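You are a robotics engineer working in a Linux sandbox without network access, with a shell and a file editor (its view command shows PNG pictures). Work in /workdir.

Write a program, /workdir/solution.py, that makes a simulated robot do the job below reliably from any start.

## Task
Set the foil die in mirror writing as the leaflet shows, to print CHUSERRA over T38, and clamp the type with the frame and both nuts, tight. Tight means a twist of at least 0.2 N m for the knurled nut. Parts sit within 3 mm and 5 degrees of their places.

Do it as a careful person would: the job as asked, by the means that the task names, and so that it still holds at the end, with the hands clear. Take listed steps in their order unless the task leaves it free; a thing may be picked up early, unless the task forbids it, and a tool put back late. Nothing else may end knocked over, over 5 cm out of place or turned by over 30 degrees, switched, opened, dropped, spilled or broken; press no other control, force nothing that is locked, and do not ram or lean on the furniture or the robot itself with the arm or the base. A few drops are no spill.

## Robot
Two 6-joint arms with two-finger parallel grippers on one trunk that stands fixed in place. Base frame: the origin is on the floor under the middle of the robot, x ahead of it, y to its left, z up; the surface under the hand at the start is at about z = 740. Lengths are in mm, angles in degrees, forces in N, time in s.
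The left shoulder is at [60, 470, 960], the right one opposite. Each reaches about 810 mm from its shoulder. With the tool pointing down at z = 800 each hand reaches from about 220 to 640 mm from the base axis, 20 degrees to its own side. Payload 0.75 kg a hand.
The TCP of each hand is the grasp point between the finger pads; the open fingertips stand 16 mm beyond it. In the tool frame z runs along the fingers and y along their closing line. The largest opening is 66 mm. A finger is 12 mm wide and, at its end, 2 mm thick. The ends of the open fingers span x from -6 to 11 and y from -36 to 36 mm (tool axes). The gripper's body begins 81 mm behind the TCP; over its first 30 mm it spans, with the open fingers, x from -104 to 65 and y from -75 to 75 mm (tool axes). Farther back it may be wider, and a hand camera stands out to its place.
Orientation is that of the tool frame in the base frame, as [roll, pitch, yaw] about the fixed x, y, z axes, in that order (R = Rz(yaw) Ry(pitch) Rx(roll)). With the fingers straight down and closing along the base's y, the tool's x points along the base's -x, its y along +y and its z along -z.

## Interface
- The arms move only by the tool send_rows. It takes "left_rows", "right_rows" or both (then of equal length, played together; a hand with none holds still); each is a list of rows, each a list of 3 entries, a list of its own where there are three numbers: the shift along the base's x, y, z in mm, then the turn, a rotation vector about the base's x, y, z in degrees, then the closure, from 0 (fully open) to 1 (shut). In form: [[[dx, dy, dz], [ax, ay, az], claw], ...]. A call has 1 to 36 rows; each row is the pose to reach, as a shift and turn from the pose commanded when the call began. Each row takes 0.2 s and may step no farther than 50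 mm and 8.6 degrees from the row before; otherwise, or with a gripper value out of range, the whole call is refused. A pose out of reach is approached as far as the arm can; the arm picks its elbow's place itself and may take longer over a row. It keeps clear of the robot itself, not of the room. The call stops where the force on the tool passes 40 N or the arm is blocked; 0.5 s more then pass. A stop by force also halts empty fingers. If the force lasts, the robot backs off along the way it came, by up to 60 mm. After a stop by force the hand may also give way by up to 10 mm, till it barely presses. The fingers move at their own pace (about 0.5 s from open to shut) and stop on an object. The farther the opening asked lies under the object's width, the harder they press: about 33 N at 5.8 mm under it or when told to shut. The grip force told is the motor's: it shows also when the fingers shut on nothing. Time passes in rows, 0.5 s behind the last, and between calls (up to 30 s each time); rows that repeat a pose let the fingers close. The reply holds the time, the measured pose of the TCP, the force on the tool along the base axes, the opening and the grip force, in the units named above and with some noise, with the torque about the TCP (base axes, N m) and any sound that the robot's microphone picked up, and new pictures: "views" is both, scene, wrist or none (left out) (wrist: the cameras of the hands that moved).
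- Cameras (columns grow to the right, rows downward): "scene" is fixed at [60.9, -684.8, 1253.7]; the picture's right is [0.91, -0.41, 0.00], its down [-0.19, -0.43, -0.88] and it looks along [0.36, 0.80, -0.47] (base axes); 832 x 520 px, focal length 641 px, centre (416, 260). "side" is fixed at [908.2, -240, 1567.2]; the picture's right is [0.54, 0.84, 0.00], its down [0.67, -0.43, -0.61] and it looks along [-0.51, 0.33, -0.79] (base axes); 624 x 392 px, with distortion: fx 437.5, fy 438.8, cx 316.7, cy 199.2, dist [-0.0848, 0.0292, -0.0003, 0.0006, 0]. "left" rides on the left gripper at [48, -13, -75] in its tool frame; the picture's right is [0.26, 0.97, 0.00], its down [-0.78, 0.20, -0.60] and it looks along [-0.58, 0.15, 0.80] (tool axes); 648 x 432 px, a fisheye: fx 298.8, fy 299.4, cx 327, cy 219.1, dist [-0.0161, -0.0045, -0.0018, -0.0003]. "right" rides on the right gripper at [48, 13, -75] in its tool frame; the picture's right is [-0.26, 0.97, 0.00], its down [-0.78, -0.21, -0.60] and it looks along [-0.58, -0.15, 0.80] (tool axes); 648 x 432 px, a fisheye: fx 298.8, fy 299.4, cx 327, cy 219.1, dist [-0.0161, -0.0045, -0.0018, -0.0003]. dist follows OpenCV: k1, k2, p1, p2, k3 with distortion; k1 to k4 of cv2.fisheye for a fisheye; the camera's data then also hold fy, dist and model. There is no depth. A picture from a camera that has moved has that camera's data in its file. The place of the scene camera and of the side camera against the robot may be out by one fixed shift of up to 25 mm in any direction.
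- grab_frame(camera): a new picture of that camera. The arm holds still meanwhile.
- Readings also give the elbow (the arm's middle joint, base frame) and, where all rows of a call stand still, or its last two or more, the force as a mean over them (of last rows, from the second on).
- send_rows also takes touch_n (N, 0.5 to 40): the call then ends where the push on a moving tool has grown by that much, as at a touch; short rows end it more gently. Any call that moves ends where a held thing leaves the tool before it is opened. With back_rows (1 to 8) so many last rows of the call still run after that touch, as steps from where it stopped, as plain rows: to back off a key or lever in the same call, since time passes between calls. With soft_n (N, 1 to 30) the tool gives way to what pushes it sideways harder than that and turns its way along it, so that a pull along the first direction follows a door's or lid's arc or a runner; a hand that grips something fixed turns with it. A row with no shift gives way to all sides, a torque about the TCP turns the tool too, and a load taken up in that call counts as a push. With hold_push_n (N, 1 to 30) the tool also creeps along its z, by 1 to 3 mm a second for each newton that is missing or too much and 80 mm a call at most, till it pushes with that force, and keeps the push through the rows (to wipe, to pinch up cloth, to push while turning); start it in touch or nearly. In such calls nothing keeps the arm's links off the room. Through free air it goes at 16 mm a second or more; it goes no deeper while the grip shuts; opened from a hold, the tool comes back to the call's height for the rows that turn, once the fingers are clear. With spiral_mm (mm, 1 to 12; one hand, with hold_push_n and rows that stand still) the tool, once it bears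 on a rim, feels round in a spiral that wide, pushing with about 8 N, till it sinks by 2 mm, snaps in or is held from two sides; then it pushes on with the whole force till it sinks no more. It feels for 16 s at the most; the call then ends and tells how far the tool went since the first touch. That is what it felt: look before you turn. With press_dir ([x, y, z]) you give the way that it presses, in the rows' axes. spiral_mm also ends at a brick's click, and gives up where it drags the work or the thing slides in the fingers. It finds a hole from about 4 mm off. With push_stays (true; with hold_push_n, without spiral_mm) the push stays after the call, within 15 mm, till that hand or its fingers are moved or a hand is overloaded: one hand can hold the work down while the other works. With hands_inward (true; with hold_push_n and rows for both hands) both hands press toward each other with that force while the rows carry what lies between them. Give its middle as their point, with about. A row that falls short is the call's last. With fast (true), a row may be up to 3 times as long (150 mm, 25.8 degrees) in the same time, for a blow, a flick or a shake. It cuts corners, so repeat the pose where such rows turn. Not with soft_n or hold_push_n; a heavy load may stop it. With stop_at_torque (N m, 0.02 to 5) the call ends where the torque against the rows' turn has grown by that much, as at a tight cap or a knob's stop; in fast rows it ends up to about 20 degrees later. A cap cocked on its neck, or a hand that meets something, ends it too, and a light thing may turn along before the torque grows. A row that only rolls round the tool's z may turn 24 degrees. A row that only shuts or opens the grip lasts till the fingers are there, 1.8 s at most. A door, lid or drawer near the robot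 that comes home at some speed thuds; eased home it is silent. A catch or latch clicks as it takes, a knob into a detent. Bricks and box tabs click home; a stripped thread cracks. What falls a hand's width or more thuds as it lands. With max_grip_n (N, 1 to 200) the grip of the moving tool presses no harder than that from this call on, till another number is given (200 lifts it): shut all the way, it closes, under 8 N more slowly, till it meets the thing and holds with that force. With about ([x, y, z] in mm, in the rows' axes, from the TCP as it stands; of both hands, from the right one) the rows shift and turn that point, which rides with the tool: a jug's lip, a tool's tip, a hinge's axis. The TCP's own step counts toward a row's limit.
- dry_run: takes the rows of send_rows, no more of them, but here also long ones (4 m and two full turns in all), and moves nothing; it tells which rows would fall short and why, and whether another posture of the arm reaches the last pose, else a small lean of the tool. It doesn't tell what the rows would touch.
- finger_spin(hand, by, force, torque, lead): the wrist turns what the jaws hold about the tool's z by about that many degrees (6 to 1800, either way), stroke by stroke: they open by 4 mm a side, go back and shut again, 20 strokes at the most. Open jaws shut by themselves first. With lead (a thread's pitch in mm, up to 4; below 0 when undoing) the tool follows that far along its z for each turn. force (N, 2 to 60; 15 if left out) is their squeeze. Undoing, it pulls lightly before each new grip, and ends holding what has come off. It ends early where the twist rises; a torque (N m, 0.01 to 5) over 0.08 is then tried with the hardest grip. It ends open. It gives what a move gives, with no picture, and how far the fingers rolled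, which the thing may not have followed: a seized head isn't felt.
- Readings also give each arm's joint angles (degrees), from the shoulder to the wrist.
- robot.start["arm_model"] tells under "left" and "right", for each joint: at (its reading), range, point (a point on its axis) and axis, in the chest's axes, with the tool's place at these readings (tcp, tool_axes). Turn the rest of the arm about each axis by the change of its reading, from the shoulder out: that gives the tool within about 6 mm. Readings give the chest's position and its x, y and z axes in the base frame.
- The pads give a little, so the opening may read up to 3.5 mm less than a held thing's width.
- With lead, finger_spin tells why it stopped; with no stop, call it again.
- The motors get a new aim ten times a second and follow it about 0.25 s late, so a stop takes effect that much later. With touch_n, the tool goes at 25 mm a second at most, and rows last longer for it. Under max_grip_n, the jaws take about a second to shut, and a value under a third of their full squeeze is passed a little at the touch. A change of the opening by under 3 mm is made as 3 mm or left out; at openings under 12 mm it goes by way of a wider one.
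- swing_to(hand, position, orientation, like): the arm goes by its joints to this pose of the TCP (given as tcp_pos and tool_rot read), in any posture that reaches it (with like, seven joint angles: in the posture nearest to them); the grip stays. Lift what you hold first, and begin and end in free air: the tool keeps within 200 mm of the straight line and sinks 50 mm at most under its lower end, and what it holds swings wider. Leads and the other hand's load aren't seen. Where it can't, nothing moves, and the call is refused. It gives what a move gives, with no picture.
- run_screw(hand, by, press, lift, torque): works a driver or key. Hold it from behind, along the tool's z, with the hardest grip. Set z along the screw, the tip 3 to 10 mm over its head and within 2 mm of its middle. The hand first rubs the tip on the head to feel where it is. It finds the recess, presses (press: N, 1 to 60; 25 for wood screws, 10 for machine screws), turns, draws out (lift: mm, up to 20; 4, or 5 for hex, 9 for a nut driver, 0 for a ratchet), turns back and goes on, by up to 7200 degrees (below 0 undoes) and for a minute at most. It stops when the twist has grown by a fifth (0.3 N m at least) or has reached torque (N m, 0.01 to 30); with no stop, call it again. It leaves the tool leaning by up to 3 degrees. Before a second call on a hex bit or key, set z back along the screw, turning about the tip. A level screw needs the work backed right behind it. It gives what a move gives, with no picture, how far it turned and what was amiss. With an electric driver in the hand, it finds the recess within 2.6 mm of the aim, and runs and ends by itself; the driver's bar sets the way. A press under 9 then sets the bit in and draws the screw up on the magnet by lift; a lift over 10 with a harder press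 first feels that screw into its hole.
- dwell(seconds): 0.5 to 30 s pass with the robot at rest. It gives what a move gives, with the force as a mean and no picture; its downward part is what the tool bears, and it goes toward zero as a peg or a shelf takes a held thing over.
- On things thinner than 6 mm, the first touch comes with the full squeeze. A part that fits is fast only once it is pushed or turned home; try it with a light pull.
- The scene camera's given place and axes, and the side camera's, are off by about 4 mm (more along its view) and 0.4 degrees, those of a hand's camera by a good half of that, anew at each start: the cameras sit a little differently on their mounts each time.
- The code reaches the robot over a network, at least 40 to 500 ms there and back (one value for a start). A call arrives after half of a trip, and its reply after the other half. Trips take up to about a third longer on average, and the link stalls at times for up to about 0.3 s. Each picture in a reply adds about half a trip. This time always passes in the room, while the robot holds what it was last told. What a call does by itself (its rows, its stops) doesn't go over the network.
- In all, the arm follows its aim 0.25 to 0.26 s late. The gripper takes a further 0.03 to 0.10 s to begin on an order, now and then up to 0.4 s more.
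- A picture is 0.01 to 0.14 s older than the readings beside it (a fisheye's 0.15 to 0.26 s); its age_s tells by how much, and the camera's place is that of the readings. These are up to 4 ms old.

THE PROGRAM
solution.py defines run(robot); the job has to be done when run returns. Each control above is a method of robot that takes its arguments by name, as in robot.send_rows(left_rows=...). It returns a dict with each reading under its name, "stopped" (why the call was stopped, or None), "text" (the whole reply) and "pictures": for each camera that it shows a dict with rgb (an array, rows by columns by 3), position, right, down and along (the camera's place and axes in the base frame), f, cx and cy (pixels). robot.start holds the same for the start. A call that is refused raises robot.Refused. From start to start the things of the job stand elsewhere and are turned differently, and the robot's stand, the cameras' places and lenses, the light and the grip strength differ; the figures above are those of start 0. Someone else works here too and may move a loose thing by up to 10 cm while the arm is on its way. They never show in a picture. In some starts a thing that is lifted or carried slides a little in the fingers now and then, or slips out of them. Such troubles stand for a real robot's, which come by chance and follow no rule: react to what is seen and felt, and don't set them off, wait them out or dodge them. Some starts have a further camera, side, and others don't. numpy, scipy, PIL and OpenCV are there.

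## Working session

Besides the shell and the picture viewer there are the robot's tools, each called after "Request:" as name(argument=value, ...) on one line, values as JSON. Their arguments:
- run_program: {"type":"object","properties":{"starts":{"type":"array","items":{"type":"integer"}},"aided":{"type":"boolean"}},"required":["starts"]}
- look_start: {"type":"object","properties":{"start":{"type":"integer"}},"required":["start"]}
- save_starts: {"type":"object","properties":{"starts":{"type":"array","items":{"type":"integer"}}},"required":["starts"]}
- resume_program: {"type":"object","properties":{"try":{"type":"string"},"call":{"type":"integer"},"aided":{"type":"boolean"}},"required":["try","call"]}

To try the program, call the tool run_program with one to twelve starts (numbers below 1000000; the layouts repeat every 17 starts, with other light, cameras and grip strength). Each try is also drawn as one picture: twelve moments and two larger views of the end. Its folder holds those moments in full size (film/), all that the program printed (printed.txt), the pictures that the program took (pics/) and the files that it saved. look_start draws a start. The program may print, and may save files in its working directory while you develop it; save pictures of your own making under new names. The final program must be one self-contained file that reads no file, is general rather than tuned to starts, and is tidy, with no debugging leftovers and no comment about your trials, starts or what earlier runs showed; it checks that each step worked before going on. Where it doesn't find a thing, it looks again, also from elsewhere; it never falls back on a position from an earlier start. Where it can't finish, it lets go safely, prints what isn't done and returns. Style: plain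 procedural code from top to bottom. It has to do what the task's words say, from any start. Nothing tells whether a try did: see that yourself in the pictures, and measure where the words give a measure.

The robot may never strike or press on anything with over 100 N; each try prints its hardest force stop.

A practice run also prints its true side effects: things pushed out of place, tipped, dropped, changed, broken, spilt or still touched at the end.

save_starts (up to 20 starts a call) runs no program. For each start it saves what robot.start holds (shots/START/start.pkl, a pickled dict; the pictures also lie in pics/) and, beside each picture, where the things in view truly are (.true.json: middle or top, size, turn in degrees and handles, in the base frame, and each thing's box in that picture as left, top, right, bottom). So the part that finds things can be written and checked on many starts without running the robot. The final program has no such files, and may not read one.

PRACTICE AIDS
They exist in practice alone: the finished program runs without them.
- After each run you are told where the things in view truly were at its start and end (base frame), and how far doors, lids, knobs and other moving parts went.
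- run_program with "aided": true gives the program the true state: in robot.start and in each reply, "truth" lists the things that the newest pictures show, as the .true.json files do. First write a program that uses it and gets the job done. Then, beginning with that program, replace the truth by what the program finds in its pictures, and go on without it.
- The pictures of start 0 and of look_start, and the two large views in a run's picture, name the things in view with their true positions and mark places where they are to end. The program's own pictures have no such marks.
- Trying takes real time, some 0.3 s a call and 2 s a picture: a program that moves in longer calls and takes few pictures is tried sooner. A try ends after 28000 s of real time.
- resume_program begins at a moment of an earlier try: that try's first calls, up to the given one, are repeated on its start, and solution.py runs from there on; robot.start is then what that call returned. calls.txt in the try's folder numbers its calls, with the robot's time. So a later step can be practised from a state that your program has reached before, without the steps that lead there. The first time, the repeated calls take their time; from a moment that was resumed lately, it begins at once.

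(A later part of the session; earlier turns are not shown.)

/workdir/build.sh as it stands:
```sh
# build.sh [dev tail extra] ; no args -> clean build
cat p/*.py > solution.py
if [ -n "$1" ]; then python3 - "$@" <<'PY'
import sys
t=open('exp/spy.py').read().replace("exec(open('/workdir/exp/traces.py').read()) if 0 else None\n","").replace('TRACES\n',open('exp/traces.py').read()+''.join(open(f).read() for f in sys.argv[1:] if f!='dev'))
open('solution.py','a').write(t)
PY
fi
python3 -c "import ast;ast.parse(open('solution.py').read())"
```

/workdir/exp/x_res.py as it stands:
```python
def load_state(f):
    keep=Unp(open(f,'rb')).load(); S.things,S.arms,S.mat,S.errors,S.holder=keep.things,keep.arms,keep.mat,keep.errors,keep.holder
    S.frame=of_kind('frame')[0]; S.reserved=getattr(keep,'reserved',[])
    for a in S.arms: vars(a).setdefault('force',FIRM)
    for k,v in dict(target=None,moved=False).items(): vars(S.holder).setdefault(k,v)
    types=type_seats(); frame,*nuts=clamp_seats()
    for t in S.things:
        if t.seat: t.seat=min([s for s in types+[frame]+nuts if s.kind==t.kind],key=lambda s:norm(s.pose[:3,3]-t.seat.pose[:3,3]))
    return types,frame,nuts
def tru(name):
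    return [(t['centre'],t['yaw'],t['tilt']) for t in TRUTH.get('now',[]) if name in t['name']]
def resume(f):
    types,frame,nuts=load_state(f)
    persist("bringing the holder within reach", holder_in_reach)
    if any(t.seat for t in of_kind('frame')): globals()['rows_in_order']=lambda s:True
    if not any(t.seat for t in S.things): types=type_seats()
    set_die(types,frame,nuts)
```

```bash
cd /workdir && cp solution.py sol_run036.py && ls runs/036_start110 && for s in 110 111 119; do wc -l runs/036_start$s/calls.txt; cat runs/036_start$s/printed.txt; ls runs/036_start$s/pics | wc -l; done; cat res.sh; cat exp/spy.py; wc -l p/*.py
```

```text
calls.txt
film
film.png
pics
printed.txt
solution.py
802 runs/036_start110/calls.txt
Not done: setting type T and all that follows (the part was not found).
810
874 runs/036_start111/calls.txt
Not done: lining up the type and putting on the frame and all that follows (the frame was not found).
756
517 runs/036_start119/calls.txt
Not done: putting on the second nut and all that follows (a part cannot be gripped).
290
# res.sh statefile [extra]: dev build that resumes from a saved state
echo "def do_job(): resume('/workdir/$1')" > exp/x_go.py
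bash build.sh dev exp/x_res.py exp/x_go.py $2


# ================================================================ DEV TAIL
import pickle, time, traceback
np.set_printoptions(precision=1, suppress=True, linewidth=200)
import types as _t; Record.__module__='types'; _t.Record=Record
class Unp(pickle.Unpickler):
    def find_class(s,m,n): return Record if n in('Record','SimpleNamespace') else super().find_class(m,n)
LOG=[]; TR=open('trace.txt','w'); NPIC=[0]; TRUTH={}; DEPTH=[0]; VIEWS=[]
def say(*a): print('%4d %4.0f'%(len(LOG),S.reply['clock']),'  '*DEPTH[0],*a,file=TR,flush=True)
class Spy:
    def __init__(s,r): s.r=r
    def __getattr__(s,k):
        f=getattr(s.r,k)
        if not callable(f) or k=='Refused': return f
        def g(**kw):
            r=f(**kw)
            LOG.append((k,kw,{a:b for a,b in r.items() if a!='pictures'}))
            if r.get('truth'): TRUTH['now']=r['truth']
            if r['stopped']: say('STOPPED',r['stopped'])
            if 'out of reach' in r['text']: say('SHORT',[l for l in r['text'].split('\n') if 'out of reach' in l])
            return r
        return g
NAMES={'three':'3','eight':'8','six':'6'}
def tname(t):
    n=t['name']
    return NAMES.get(n.split()[1],n.split()[1].upper()) if n.endswith(' type') else n.split()[-1]
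def cen(y): return y.pose[:3,3]+y.pose[:3,2]*dict(type=14,nut=5,holder=20,frame=4)[y.kind]
def desc(x,cmp=True):
    if isinstance(x,Record):
        if hasattr(x,'shape'):
            s=f"<{x.glyph or x.kind} {cen(x)} yaw {heading(x.pose):.1f} lean {lean(x.pose):.0f}"
            T=[t for t in TRUTH.get('now',[]) if (t['name'].endswith(' type') if x.kind=='type' else tname(t)==x.kind)]
            t=min(T,key=lambda t:norm(cen(x)-t['centre']),default=None)
            if cmp and t and norm(cen(x)-t['centre'])<25: s+=f" |{tname(t)} d{cen(x)-t['centre']} yaw {t['yaw']:.0f} tilt {t['tilt']}"
            return s+'>'
        if hasattr(x,'shoulder'): return x.name
        if hasattr(x,'twist'): return f"plan({x.arm.name} w{x.width} j{x.jaws} th{180-lean(x.grip):.0f} tw{norm(difference(x.twist,np.eye(4))[:3]):.0f} {'SEAT' if x.seat else 'put'})"
        if hasattr(x,'ways'): return 'seat '+x.name
        if hasattr(x,'rgb'): return f'v{x.n}'
    if isinstance(x,np.ndarray): return str(x[:3,3]) if x.shape==(4,4) else str(x) if x.size<7 else '..'
    if isinstance(x,list): return '['+' '.join(desc(y) for y in x)+']'
    if callable(x): return 'f'
    return f'{x:.2f}' if isinstance(x,float) else str(x)
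def trace(name,pre=False,post=None):
    f=globals()[name]
    def g(*a,**k):
        if pre: say(name,*map(desc,a)); DEPTH[0]+=1
        t0=time.time()
        try: r=f(*a,**k)
        except Exception as e: say(name,'raises',repr(e)); raise
        finally: DEPTH[0]-=pre
        if post: say(name,'->',post(r,*a),'(%.0fs)'%(time.time()-t0) if not pre and time.time()-t0>2 else '')
        return r
    globals()[name]=g
_nv=new_view
def new_view(arm,margin=3):
    v=_nv(arm,margin); v.n=len(VIEWS); cv2.imwrite(f'v{v.n}.png',v.rgb[...,::-1],[cv2.IMWRITE_PNG_COMPRESSION,1])
    VIEWS.append(dict(arm=arm.name,q=v.q,opening=v.opening,pose=v.pose,focal=v.focal,centre=v.centre,lens=v.lens,mount=arm.mount,colour=arm.mat_colour,truth=TRUTH.get('now'),call=len(LOG),
        things=[(t.kind,t.glyph,t.pose,bool(t.seat),t is arm.load) for t in S.things],hold=getattr(arm,'hold',None)))
    return v
def snap(tag):
    keep=Record(things=S.things,arms=S.arms,mat=S.mat,errors=S.errors,holder=S.holder,frame=S.frame,reserved=S.reserved)
    puts=[(t.seat,t.seat.put) for t in S.things if t.seat]
    for s,_ in puts: s.put=None
    pickle.dump(keep,open(f'state_{tag}.pkl','wb'))
    for s,p in puts: s.put=p
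exec(open('/workdir/exp/traces.py').read()) if 0 else None
TRACES
_dj=do_job
def do_job():
    try: _dj(); say('DONE')
    except Exception: say(traceback.format_exc()[-1500:]); raise
_run=run
def run(robot):
    if robot.start.get('truth'): TRUTH['now']=robot.start['truth']
    try: _run(Spy(robot))
    except Exception: print(traceback.format_exc()[-1200:])
    finally:
        pickle.dump((LOG,VIEWS,S.mat.pose,[(a.error,a.mount,a.bias) for a in S.arms]),open('log.pkl','wb'))
    34 p/00_head.py
    77 p/10_geometry.py
    65 p/20_arm.py
   135 p/30_motion.py
   110 p/40_camera.py
   151 p/45_shapes.py
    89 p/50_edges.py
   306 p/55_find.py
   129 p/60_calibrate.py
   131 p/62_room.py
   128 p/65_plan.py
   117 p/70_look.py
   176 p/75_handle.py
   119 p/80_holder.py
   141 p/82_seat.py
   160 p/84_clamp.py
   147 p/90_job.py
  2215 total
```

View /workdir/runs/036_start110/film.png

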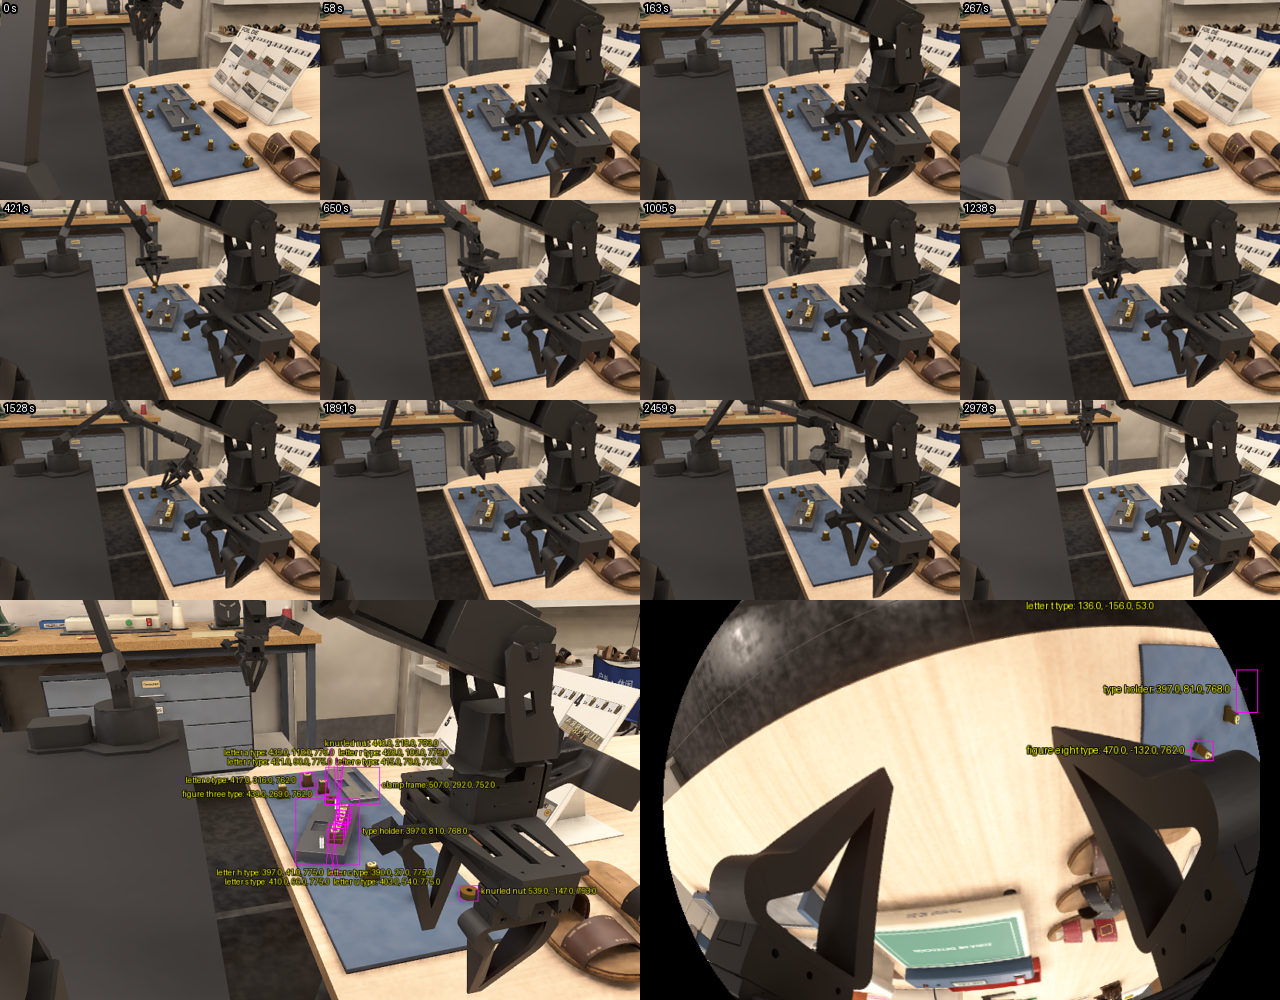

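```bash
cd /workdir; cat p/90_job.py p/75_handle.py
```

```text
# ---------------------------------------------------------------- the job

def plan_clearing(thing, seat):
    """A neighbour that keeps the hand from a thing, and the plan to move it aside; or no plan."""
    neighbours = [other for other in near(thing, 200) if other in movable() or other.kind == "type" and other.seat and not S.frame.seat]
    neighbours.sort(key=lambda other: norm(place(other) - place(thing)))
    for count, neighbour in enumerate(neighbours, 1):
        wanted = plan_move(thing, seat, neighbours[:count])
        if wanted:
            S.reserved = S.reserved + [apply(thing.pose @ wanted.grip @ wanted.twist, np.r_[BODY_POINTS, spread(FINGER_POINTS, WIDEST)])]
            plan = plan_move(neighbour, None)
            if plan:
                neighbour.seat = None
                return neighbour, plan
    return thing, None


def advance(thing, seat):
    """Moves a thing once: into its seat if it can, else to a better place; or first clears a neighbour out of its way."""
    plan = plan_move(thing, seat)
    if not plan:
        thing, plan = plan_clearing(thing, seat)
    if not plan and thing is S.frame:
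        rake_frame()
    elif not plan:
        raise Unfinished("a part cannot be gripped")
    elif not pick(thing, plan):
        S.vain.append(thing.pose @ plan.grip)
    elif not plan.seat:
        put_down(plan.arm, plan)
    elif not any(seat.put(plan.arm, seat, attempt) for attempt in range(4)):
        raise Mishap("the part does not go in")


def give_way(seat):
    """Counts as loose what keeps a type from its empty seat: the types that follow it in its row, and the frame."""
    for thing in of_kind("type", "frame"):
        if thing is S.frame or thing.seat and thing.seat.pose[1, 3] == seat.pose[1, 3] and thing.seat.pose[0, 3] < seat.pose[0, 3]:
            thing.seat = None


def holder_is_clear():
    """Tells whether nothing lies loose on the holder. If anything does, it moves one thing to the mat, the frame first."""
    strays = [thing for thing in movable() if gap_to_plate(thing, S.holder.pose[None, None])[0] == 0]
    if strays:
        advance(S.frame if S.frame in strays else strays[0], None)
    return not strays


def take_stock():
    """Finds out anew which types and nuts lie about, in case that one was taken for another."""
    S.surveys += 1
    if S.surveys > 3:
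        raise Unfinished("the part was not found")
    views = survey()
    forget(*[thing for thing in movable() if thing is not S.frame])
    clear_up(views)


def fill(seat):
    """One step towards having the right part in a seat. Tells whether it is there."""
    part = part_in(seat)
    if seat.kind == "type" and not part:
        give_way(seat)
    if not holder_in_reach() or not holder_is_clear():
        return False
    if part:
        return seat.kind != "type" or not seat.crooked or adjust_type(part)
    spot = (S.holder.pose @ seat.pose)[:3, 3]
    matching = [thing for thing in loose(seat.kind) if thing.glyph == seat.glyph]
    unread = [thing for thing in loose("type") if not thing.glyph and seat.kind == "type"]
    if matching:
        advance(min(matching, key=lambda thing: norm(place(thing) - spot)), seat)
    elif any(not thing.examined for thing in unread):
        examine(place(next(thing for thing in unread if not thing.examined)))
    elif unread:
        advance(max(unread, key=lambda thing: lean(thing.pose)), None)
    elif not search(spot):
        take_stock()
    return False


def cover_rows(types, seat):
    """One step towards having the frame down over both rows, which are checked before, after, and after any mishap."""
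    if np.abs(difference(S.frame.pose, S.holder.pose @ seat.pose)).max() < 3:
        S.frame.pose, S.frame.seat = S.holder.pose @ seat.pose, seat
    S.lined_up = S.lined_up or rows_in_order(types)
    return S.lined_up and fill(seat)


def persist(what, step, *arguments):
    """Repeats a step until it tells that all is done, getting over mishaps on the way."""
    troubled, S.task = False, what
    for _ in range(40):
        try:
            if troubled:
                recover()
                troubled = False
            if step(*arguments):
                return
        except (Mishap, S.robot.Refused):
            troubled = True
    raise Unfinished("too many tries")


def find_parts():
    views = get_bearings()
    locate(S.holder, views)
    locate(S.frame, views)
    with suppress(Mishap):
        clear_up(views)


def set_die(types, frame, nuts):
    for seat in types:
        persist("setting " + seat.name, fill, seat)
    persist("lining up the type and putting on the frame", cover_rows, types, frame)
    for seat in nuts:
        persist("putting on " + seat.name, fill, seat)
    for twist in (SNUG, TIGHT, TIGHT):
        for seat in nuts:
            persist("tightening " + seat.name, turn_nut, seat, twist)


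def do_job():
    find_parts()
    persist("bringing the holder within reach", holder_in_reach)
    frame, *nuts = clamp_seats()
    set_die(type_seats(), frame, nuts)


def run(robot):
    S.robot, S.reply, S.task = robot, robot.start, "finding the parts"
    S.things, S.reserved, S.vain, S.lined_up, S.surveys = [], [], [], False, 0
    S.arms = [Record(name=name, side=side, shoulder=np.array([60.0, 470 * side, 960]), error=np.zeros(9), bias=np.zeros((2, 6)),
                     direction=np.ones(6), closure=0.0, force=FIRM, mat_colour=(0, 0), load=None, parked=True, astray=False)
              for name, side in (("left", 1), ("right", -1))]
    S.holder = Record(kind="holder", shape=HOLDER_SHAPE, pose=np.eye(4), glyph=None, seat=None, target=None)
    S.frame = Record(kind="frame", shape=FRAME_SHAPE, pose=np.eye(4), glyph=None, seat=None)
    try:
        do_job()
    except Exception as trouble:
        print(f"Not done: {S.task} and all that follows ({trouble}).")
    for step in (set_aside, lower_load, park):
        for arm in S.arms:
            with suppress(Mishap, Unfinished, robot.Refused):
                step(arm)
# ---------------------------------------------------------------- taking things up and setting them down

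def overlook(arm, tool):
    """A pose back from a tool pose, from which the camera sees its place and in which the hand is clear."""
    pose = tool @ shift(-8, 0, -45)
    return raised(arm, pose, pose[2, 3] + max(8 - clearance(arm, pose, room_without(arm.load).wide), 0))


def still_there(thing, view):
    """Brings a thing's pose up to date from a close view. Tells whether the view shows it, and not clearly another type."""
    if thing.kind == "frame":
        spread = LEVEL if lean(thing.pose) < 3 else FREE
        return refit(thing, [view], spread, (9, 6, 4, 3, 2, 2)) > 0.5
    if thing.glyph and not lying(thing):
        score, _, glyph, pose = match_face(thing.pose, view, WIDTHS)
        if score < 0.86:
            score, _, glyph, pose = match_face(thing.pose, view, [thing.glyph])
        if score < 0.7 or glyph != thing.glyph:
            return False
        thing.pose = pose
        settle(thing, [view])
        return True
    if thing.kind == "nut":
        refit(thing, [view], FREE if thing.tipped else LEVEL, (10, 7, 5))
    mark_solids(view)
    return settle(thing, [view]) > 0.75 or covered([view], thing.kind, thing.pose[None])[1][0] > 0.4


def find_again(thing):
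    """Looks for a thing that is not where it was thought to be."""
    spot = place(thing)
    if thing.kind in ("holder", "frame"):
        locate(thing, list(close_views(spot + 70 * UP, 3)))
    else:
        forget(thing)
        if not examine(spot):
            search(np.r_[spot[:2], MAT + 10])


def close_on(arm, tool, width, force=FIRM):
    """Comes in along the fingers to a tool pose and shuts them. Tells whether they meet something of about that width."""
    land(arm, tool @ shift(0, 0, -20), 0.9, tool[:3, 2])
    move(arm, tool, pace=3)
    return abs(set_jaws(arm, 0, force) + 0.8 - width) < 2.8


def pull(arm, step, tolerance):
    """Slides what the fingers hold by a level step, making up for the give of the joints. Tells how far it went."""
    start = tool_pose(arm)
    end = shift(*step) @ start
    for _ in range(3):
        if norm((end - tool_pose(arm))[:2, 3]) > tolerance:
            move(arm, true_pose(arm, joints_for(arm, arm.goal) + joints_for(arm, end) - read_joints(arm)))
    relax(arm)
    return (tool_pose(arm) - start)[:3, 3] * [1, 1, 0]


def lift(arm):
    """Takes the load up. From near the table's edge it is first carried inwards, low over the mat, as far as there is room."""
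    room, bottom = room_without(arm.load), apply(arm.load.pose, arm.load.shape.points)[:, 2].min()
    low = shift(0, 0, 12 + max(MAT - bottom, 0)) @ arm.goal
    steps = np.stack(grid(np.arange(0, 71, 10), np.arange(-60, 61, 10), 0), 1) @ S.mat.pose[:3, :3].T
    ways = np.array([shift(*(steps * share).T) @ low for share in np.linspace(0.1, 1, 10)])
    free = (clearance(arm, ways, room.roomy).min(0) > 4) & np.isfinite(effort(arm, ways[-1], opening(arm), room))
    gain = np.where(free, brink(place(arm.load)[None]) - brink(place(arm.load) + steps) - norm(steps) / 5, 0)
    inward = [low, ways[-1, gain.argmax()]] if gain.max() > 5 else []
    move(arm, *inward, shift(0, 0, 30) @ (inward[-1] if inward else arm.goal))


def pick(thing, plan):
    """Takes a thing up as planned. Tells whether it did; if not, it has learnt something that calls for a new plan."""
    arm, expected = plan.arm, thing.pose
    set_jaws(arm, plan.jaws)
    view = look(arm, overlook(arm, thing.pose @ plan.grip @ plan.twist))
    if not still_there(thing, view):
        find_again(thing)
        return False
    change = difference(thing.pose, expected)
    if norm(change[:3]) > 10 or norm(change[3:]) > 5 or clear_up([view], around(place(thing), 45)) or thing not in S.things:
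        return False
    tool = thing.pose @ plan.grip @ plan.twist
    if not close_on(arm, tool, plan.width, FIRM if thing is S.frame else GENTLE):
        let_go(arm, plan.jaws)
        find_again(thing)
        return False
    x, _, z = (inverse(tool_pose(arm)) @ tool)[:3, 3]
    arm.load, arm.hold, arm.width = thing, shift(x, 0, z) @ inverse(plan.grip), opening(arm)
    lift(arm)
    return True


def holding(arm):
    return arm.load is not None and abs(opening(arm) - arm.width) < 3


def see_load(arm, view):
    """Finds how the load lies in the fingers, where it may have slid or swung."""
    thing, tool = arm.load, tool_pose(arm)
    if not holding(arm):
        raise Mishap("the load is lost")
    slips = [shift(x, 0, z) for x, z in ((0, 0), (3, 0), (-3, 0), (0, -3), (0, 3), (0, 6))]
    slips += [turn(Y, swing * side) for swing in ((12, 25, 40) if thing.kind == "nut" else (12,)) for side in (1, -1)]
    poses = tool @ shift(*PAD) @ slips @ shift(*-PAD) @ arm.hold
    refit_from(poses, thing, [view], [1, 5, 1, 2, 0.4, 2], (7, 5, 3, 2, 2), 0.06, axes=tool, pivot=apply(tool, PAD[None])[0])
    arm.hold = inverse(tool) @ thing.pose


def let_go(arm, jaws):
    """Opens the fingers and draws them back. Gives a view of what they have left."""
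    relax(arm)
    set_jaws(arm, jaws)
    arm.load, tool = None, tool_pose(arm)
    move(arm, tool @ shift(0, 0, -22), overlook(arm, tool), pace=5, views="wrist")
    return new_view(arm)


def put_down(arm, plan):
    """Sets the load down on a free place of the mat."""
    thing = arm.load
    for _ in range(4):
        target = best_place(arm, plan)
        if target is None:
            raise Unfinished("no free place to set a part down")
        view = look(arm, overlook(arm, target @ inverse(arm.hold)))
        see_load(arm, view)
        view.clear &= ~painted(view, corners(thing), 8)
        if not find_bodies([view], around(target[:3, 3], 110 if thing.kind == "frame" else 35)):
            break
    tool = target @ inverse(arm.hold)
    move(arm, shift(0, 0, 10) @ tool, pace=5)
    move(arm, shift(0, 0, -3) @ tool, pace=2)
    thing.pose, thing.tipped = placed(target, (tool_pose(arm) @ arm.hold)[:3, 3]), False
    thing.pose = levelled(thing.pose, MAT) if lean(target) < 45 else rested(thing.pose[None], thing.shape.points)[0]
    view = let_go(arm, min(arm.width + PLAY + 2, WIDEST))
    if thing.kind == "type" and standing(thing):
        read_face(thing, [view])
    if not still_there(thing, view) or thing.kind == "type" and standing(thing) and not thing.glyph:
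        find_again(thing)


def set_aside(arm):
    """Sets down whatever the hand holds, upright if it can."""
    if holding(arm):
        postures = UPRIGHT if arm.load is S.frame else np.r_[ROCKING[:5], LYING[arm.load.kind]]
        places, left = free_places(arm.load, postures, 24, room_without(arm.load))
        put_down(arm, Record(places=places, left=left + lean(places) / 10, grip=inverse(arm.hold) @ shift(0, 0, -4), width=arm.width))


def lower_load(arm):
    """Lowers whatever the hand holds onto what lies under it, and lets go."""
    if holding(arm):
        gap = headroom(room_without(arm.load).tight, tool_pose(arm) @ arm.hold, arm.load.shape.points)
        move(arm, shift(0, 0, -gap) @ tool_pose(arm))
        let_go(arm, min(arm.width + PLAY, WIDEST))


def recover():
    """After a mishap: lifts the hands clear, sets down what they still hold, and looks for what they have lost and for the holder."""
    S.lined_up = False
    for arm in S.arms:
        thing = arm.load
        if thing and not holding(arm):
            thing.pose, arm.load = tool_pose(arm) @ arm.hold, None
        if arm.astray or thing:
            if not arm.load:
                set_jaws(arm, min(opening(arm) + PLAY, WIDEST))
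            move(arm, raised(arm, arm.goal, max(MAT + 85, arm.goal[2, 3] + 10)))
            anchor(arm, arm.goal)
        if arm.load:
            set_aside(arm)
        elif thing:
            thing.pose[2, 3] = MAT
            find_again(thing)
    find_again(S.holder)
```

```bash
cd /workdir && cat p/82_seat.py p/84_clamp.py
```

```text
# ---------------------------------------------------------------- setting the type

ROLL = 6.0  # a type goes in leaning by this much, so that one edge of its foot finds the pocket's wall
PRESS = -2.5  # and is aimed this far under the pocket's floor
GAP = 0.4  # between two types in a row


def rolled(seat, along, inside, height):
    """A leaning type's pose in the holder, by its low edge: along the row, inside the wall and above the rim."""
    return (seat.pose @ shift(along, seat.wall * (12.4 - inside), HOLDER_TOP - POCKET_FLOOR + height)
            @ turn(X, -seat.wall * ROLL) @ shift(0, -seat.wall * 12, 0))


def type_seats():
    """The places of the types in the holder. Mirror writing runs against the holder's x."""
    seats = []
    for text, row in (("CHUSERRA", ROW_Y), ("T38", -ROW_Y)):
        edge = sum(WIDTHS[glyph] + GAP for glyph in text) / 2
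        for index, glyph in enumerate(text):
            last = index == len(text) - 1
            seat = Record(kind="type", name="type " + glyph, glyph=glyph, width=16, tilt=30, shyness=50 if last else 5, put=seat_type,
                          pose=shift(edge - (WIDTHS[glyph] + GAP) / 2, row, POCKET_FLOOR), wall=1 if S.holder.pose[0, 1] < 0 else -1,
                          last=last, tolerance=1.8, crooked=0)
            seat.ways = np.array([[rolled(seat, -5, 2, 0), seat.pose]])
            seats.append(seat)
            edge -= WIDTHS[glyph] + GAP
    return seats


def in_holder(arm):
    """The load's pose in the holder's frame."""
    return inverse(S.holder.pose) @ tool_pose(arm) @ arm.hold


def tool_for(arm, pose):
    """The tool pose that gives the load a pose in the holder's frame."""
    return S.holder.pose @ pose @ inverse(arm.hold)


def aim_at(arm, pose):
    """Takes the load over a pose in the holder, looks how both lie, and grips it firmly."""
    view = look(arm, overlook(arm, tool_for(arm, pose)))
    see_load(arm, view)
    see_holder(view, (S.holder.pose @ pose)[:3, 3])
    set_jaws(arm, 0)


def seat_type(arm, seat, attempt):
    """Dips the held type's low edge into the pocket, draws it to the wall, rights it and slides it up to its neighbour.

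    The last type of a row has no room to slide in the pocket, so it slides up just above the rim.
    """
    thing, entry = arm.load, 2 + attempt if seat.last else -9
    upright = lambda along: tool_for(arm, seat.pose @ shift(along, 0, PRESS))
    down = lambda: in_holder(arm)[2, 3] < POCKET_FLOOR + 4.3
    aim_at(arm, rolled(seat, -9, 2.2, 0))
    land(arm, tool_for(arm, rolled(seat, -9, 2.2, 26)), 0.8)
    move(arm, tool_for(arm, rolled(seat, -9, 2.2, 3)), pace=3)
    if seat.last:
        land(arm, tool_for(arm, rolled(seat, entry, 2.2, 3)), 9, S.holder.pose[:3, 0], 0)
    move(arm, *(tool_for(arm, rolled(seat, entry, inside, -4.7)) for inside in (2.2, -2.3)), upright(entry), pace=1.5)
    for beyond in () if seat.last else (1.5, 3, 4.5):
        if down() and in_holder(arm)[0, 3] < seat.pose[0, 3] - 1.2:
            move(arm, upright(entry), upright(beyond), pace=1.5)
    if not down():
        move(arm, shift(0, 0, 34) @ arm.goal)
        return False
    if seat.last:
        move(arm, upright(0), pace=1.5)
    thing.pose, thing.seat = S.holder.pose @ shift(in_holder(arm)[0, 3], *seat.pose[1:3, 3]), seat
    check_type(thing, let_go(arm, 26))
    return True


def offset(thing):
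    """How far a seated type stands from its place, along its row."""
    return (inverse(S.holder.pose @ thing.seat.pose) @ thing.pose)[0, 3]


def face_sights(thing, views):
    """For each view that shows a seated type's face: how far from its place it seems to be, and the slope of the line of sight."""
    for view in views:
        see_holder(view, place(thing))
        seat = S.holder.pose @ thing.seat.pose
        score, _, _, pose = match_face(seat @ shift(-2.5, 0, 0), view, [thing.glyph], 14)
        spot, eye = (inverse(seat) @ [pose, view.pose])[:, :3, 3]
        if score > 0.7 and pose[:3, 0] @ thing.pose[:3, 0] > 0:
            yield spot[:2], (eye - spot)[:2] / (eye[2] - TYPE_HEIGHT)


def check_type(thing, *views):
    """Tells whether a type stands upright and down in its pocket, as views from two sides agree.

    If it only leans, its seat is marked as crooked. Otherwise, or the third time that it leans, it counts as loose again.
    """
    seat, sights = thing.seat, []
    for spot, slope in face_sights(thing, chain(views, close_views(place(thing) + 15 * UP, 4))):
        for other_spot, other_slope in sights:
            (x, y), base = (spot + other_spot) / 2, norm(slope - other_slope)
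            if base > 0.35 and norm(spot - other_spot) < 0.5 + 2.5 * base and abs(y) < (4.5 if seat.crooked < 2 else 1.7):
                thing.pose, seat.crooked = S.holder.pose @ seat.pose @ shift(x, 0, 0), (seat.crooked + 1) * (abs(y) > 1.7)
                return not seat.crooked
        sights.append((spot, slope))
    thing.seat, seat.crooked = None, 0
    if len(sights) > 1:
        lines = np.concatenate([np.c_[np.eye(2), -slope] for _, slope in sights])
        thing.pose = S.holder.pose @ seat.pose @ shift(*np.linalg.lstsq(lines, np.ravel([spot for spot, _ in sights]), None)[0])
    else:
        find_again(thing)
    return False


def adjust_type(thing):
    """Grips a seated type again, which rights it, and slides it to its place."""
    grips, widths, _ = grips_on(thing)
    cost = np.where(np.tile(widths == 16, 2), efforts(thing.pose @ grips, 26, room_without(thing)), np.inf)
    if np.isinf(cost.min()):
        return check_type(thing)
    arm, grip = easiest(cost, grips)
    set_jaws(arm, 26)
    see_holder(look(arm, overlook(arm, thing.pose @ grip)), place(thing))
    if close_on(arm, thing.pose @ grip, 16) and not thing.seat.crooked:
        pull(arm, -offset(thing) * S.holder.pose[:3, 0], 1)
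    return check_type(thing, let_go(arm, 26))


def rows_in_order(seats):
    """Looks along both rows and slides a type that stands far from its place. Tells whether all stand in theirs."""
    if not all(map(fill, seats)):
        return False
    views = [view for x in (25, -25) for view in close_views(apply(S.holder.pose, np.array([[x, 0, STUD_TOP]]))[0], 2)]
    types = [thing for thing in of_kind("type") if thing.seat]
    if not all(check_type(thing, *sorted(views, key=lambda view: norm(view.pose[:3, 3] - place(thing)))) for thing in types):
        return False
    excess, worst = best_of((abs(offset(thing)) - thing.seat.tolerance, thing) for thing in types)
    if excess > 0:
        worst.seat.tolerance += 0.2
        adjust_type(worst)
    return excess <= 0


# ---------------------------------------------------------------- clamping

NUT_SEAT = FRAME_SEAT + 8
THREAD_START = STUD_TOP - 4
NUT_WIDTH, NUT_JAWS = 24.6, 33.0
# Twists at the wrist in N m, which include some friction of its joint: a nut is snug, is tight, is turned no further.
SNUG, TIGHT, UTMOST = 0.19, 0.3, 0.4


def clamp_seats():
    """The places of the frame and of the two nuts, these at the top of their threads."""
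    frame = shift(0, 0, FRAME_SEAT)
    seats = [Record(kind="frame", name="the frame", glyph=None, width=60, tilt=20, shyness=0, put=seat_frame, pose=frame,
                    ways=frame[None, None])]
    for x, name in ((STUD_X, "the first nut"), (-STUD_X, "the second nut")):
        nut = shift(x, 0, THREAD_START)
        seats.append(Record(kind="nut", name=name, glyph=None, width=NUT_WIDTH, tilt=10, shyness=0, put=seat_nut, pose=nut,
                            ways=nut @ turn(Z, np.arange(0, 360, 30))[:, None]))
    return seats


def feel_in(arm, spiral):
    """Lets the hand feel round for the hole and push the load home."""
    S.reply = S.robot.send_rows(**{arm.name + "_rows": [[[0, 0, 0], [0, 0, 0], arm.closure]] * 2},
                                hold_push_n=5, spiral_mm=spiral, press_dir=[0, 0, -1])
    lose_track()


def put_over_studs(arm, pose, spiral=3):
    """Lowers the load over the studs to a pose in the holder. Tells whether it got there; if not, it is lifted again.

    A nut that bears on top of its stud may slide or swing in the fingers, so the camera has to confirm what the hand feels.
    """
    over = placed(pose, np.r_[pose[:2, 3], STUD_TOP + 7])
    land(arm, tool_for(arm, over), 0.9)
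    move(arm, tool_for(arm, shift(0, 0, -15) @ over), pace=1.5)
    if in_holder(arm)[2, 3] > STUD_TOP - 1.4:
        feel_in(arm, spiral)
    elif pose[2, 3] < THREAD_START:
        move(arm, tool_for(arm, shift(0, 0, -3) @ pose), pace=2)
    if arm.load.kind == "nut":
        play(arm, [arm.aim], views="wrist")
        see_load(arm, new_view(arm))
    if in_holder(arm)[2, 3] < pose[2, 3] + 3.2 and lean(in_holder(arm)) < 14 and holding(arm):
        return True
    move(arm, shift(0, 0, 30) @ arm.goal)
    return False


def height_on_studs(thing, view, likely):
    """How high in the holder a view shows the frame or a nut; infinite if it does not show it over its studs."""
    see_holder(view, place(thing))
    x, lowest = (0, FRAME_SEAT) if thing.kind == "frame" else (thing.seat.pose[0, 3], NUT_SEAT)
    poses = [S.holder.pose @ shift(x, 0, height) for height in (likely, *np.arange(lowest, STUD_TOP + 3, 4))]
    share = refit_from(poses, thing, [view], [0.3, 0.3, 0.3, 0.3, 0.3, 3], (4, 3, 2, 2), 0.05)
    return (inverse(S.holder.pose) @ thing.pose)[2, 3] if share > 0.5 else np.inf


def heights_seen(thing, view, likely):
    """The height of the frame or a nut by a view, and then by as many further ones as are asked for."""
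    return (height_on_studs(thing, one, likely) for one in chain([view], close_views(place(thing) + 15 * UP, 3)))


def sits_at(thing, view, height):
    """Whether the frame or a nut is down on its studs to about a height."""
    return any(seen < height + 3.5 for seen in heights_seen(thing, view, height))


def seat_frame(arm, seat, attempt):
    frame = arm.load
    aim_at(arm, shift(0, 45 * (-1) ** attempt, 0) @ seat.pose)
    if not put_over_studs(arm, seat.pose):
        return False
    frame.pose, S.lined_up = S.holder.pose @ seat.pose, False
    if sits_at(frame, let_go(arm, WIDEST), FRAME_SEAT):
        frame.pose, frame.seat = S.holder.pose @ seat.pose, seat
    else:
        find_again(frame)
    return True


def seat_nut(arm, seat, attempt):
    """Sets the held nut on the top of its thread. One that slides down past the thread lies upside down."""
    nut, ways = arm.load, seat.ways[:, 0]
    pose = ways[effort(arm, tool_for(arm, ways), NUT_JAWS, room_without(nut)).argmin()]
    aim_at(arm, pose)
    if lean(tool_for(arm, pose)) < 158:
        raise Mishap("the nut has swung in the fingers")
    if not put_over_studs(arm, pose, 3 + attempt):
        return False
    felt, nut.seat = in_holder(arm)[2, 3], seat
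    seen = [height for height in heights_seen(nut, let_go(arm, NUT_JAWS), THREAD_START) if height < THREAD_START + 3.5]
    nut.pose = S.holder.pose @ seat.pose
    if not seen:
        nut.seat = None
        find_again(nut)
    elif np.median(seen + [felt]) < THREAD_START - 3:
        nut.pose, nut.seat = S.holder.pose @ shift(seat.pose[0, 3], 0, NUT_SEAT + 10) @ turn(X, 180), None
    return True


def reach_round(nut, height):
    """Brings open jaws round a nut on its stud, upright. Gives the arm and the angle by which it has room to turn."""
    for span in (90, 45):
        yaws = np.arange(0, 360, 7.5) - np.linspace(0, span, 5)[:, None]
        tools = shift(nut.seat.pose[0, 3], 0, height) @ turn(Z, yaws) @ DOWN @ shift(-0.5, 0, -PAD[2])
        cost = efforts(S.holder.pose @ tools, NUT_JAWS, room_without(nut)).mean(0)
        if np.isfinite(cost.min()):
            arm, tool = easiest(cost, tools[0])
            set_jaws(arm, NUT_JAWS)
            see_holder(look(arm, overlook(arm, S.holder.pose @ tool)), place(nut))
            land(arm, S.holder.pose @ shift(0, 0, 16) @ tool, 2)
            move(arm, S.holder.pose @ tool, pace=3)
            return arm, span
    raise Unfinished("the fingers have no room to turn a nut")


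def stroke(arm, span, limit):
    """Turns the gripped nut clockwise with the wrist alone, in small steps once it resists. Gives the twist that it reached.

    The stroke ends early at a limit of twist, or where the nut begins to pry the fingers open or to push the hand aside.
    """
    start, rest, angle, twists, narrowest = tool_pose(arm)[:3, 3], arm.aim, 0, [0.0], opening(arm)
    while angle < span:
        angle = min(angle + (22.5 if limit == SNUG and twists[-1] < SNUG - 0.04 else 4), span)
        play(arm, [rest - [0, 0, 0, 0, 0, angle * arm.side]], fast=True)
        twists.append(-forward(arm, read_joints(arm))[:3, 2] @ S.reply[arm.name + "_wrist_torque"])
        narrowest = min(narrowest, opening(arm))
        if np.mean(twists[-2:]) > limit or opening(arm) > narrowest + 0.6 or norm((tool_pose(arm)[:3, 3] - start)[:2]) > 2.5:
            break
    return np.convolve(twists, [0.5, 0.5], "valid").max()


def turn_nut(seat, wanted):
    """One round of strokes on a nut. Tells whether it is down on the frame and has taken the wanted twist.

    Turning lets the other joints creep, so the shoulder is eased off its friction and all aims counter the drift.
    """
    if not fill(seat):
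        return False
    nut = part_in(seat)
    arm, span = reach_round(nut, NUT_SEAT + (7 if wanted == SNUG else 5))
    q, centre, arm.direction[1] = joints_for(arm, arm.goal), arm.goal[:3, 3], 0
    rest = q - lag(arm, q)
    for _ in range(14 if wanted == SNUG else 2):
        play(arm, [rest] * 2, fast=True)
        gripped = abs(set_jaws(arm, 0) + 0.9 - NUT_WIDTH) < 2.8
        twist = stroke(arm, span, SNUG if wanted == SNUG else UTMOST) if gripped else 0
        set_jaws(arm, NUT_JAWS)
        arm.goal = tool_pose(arm)
        if not gripped or twist > wanted or norm(arm.goal[:3, 3] - centre) > 4:
            break
        rest = rest - (read_joints(arm) - q) * [0.4, 0.4, 0.4, 0.4, 0.4, 0]
    view = let_go(arm, NUT_JAWS)
    if not gripped and not sits_at(nut, view, THREAD_START):
        nut.seat = None
        find_again(nut)
    return twist > wanted and sits_at(nut, view, NUT_SEAT)
```

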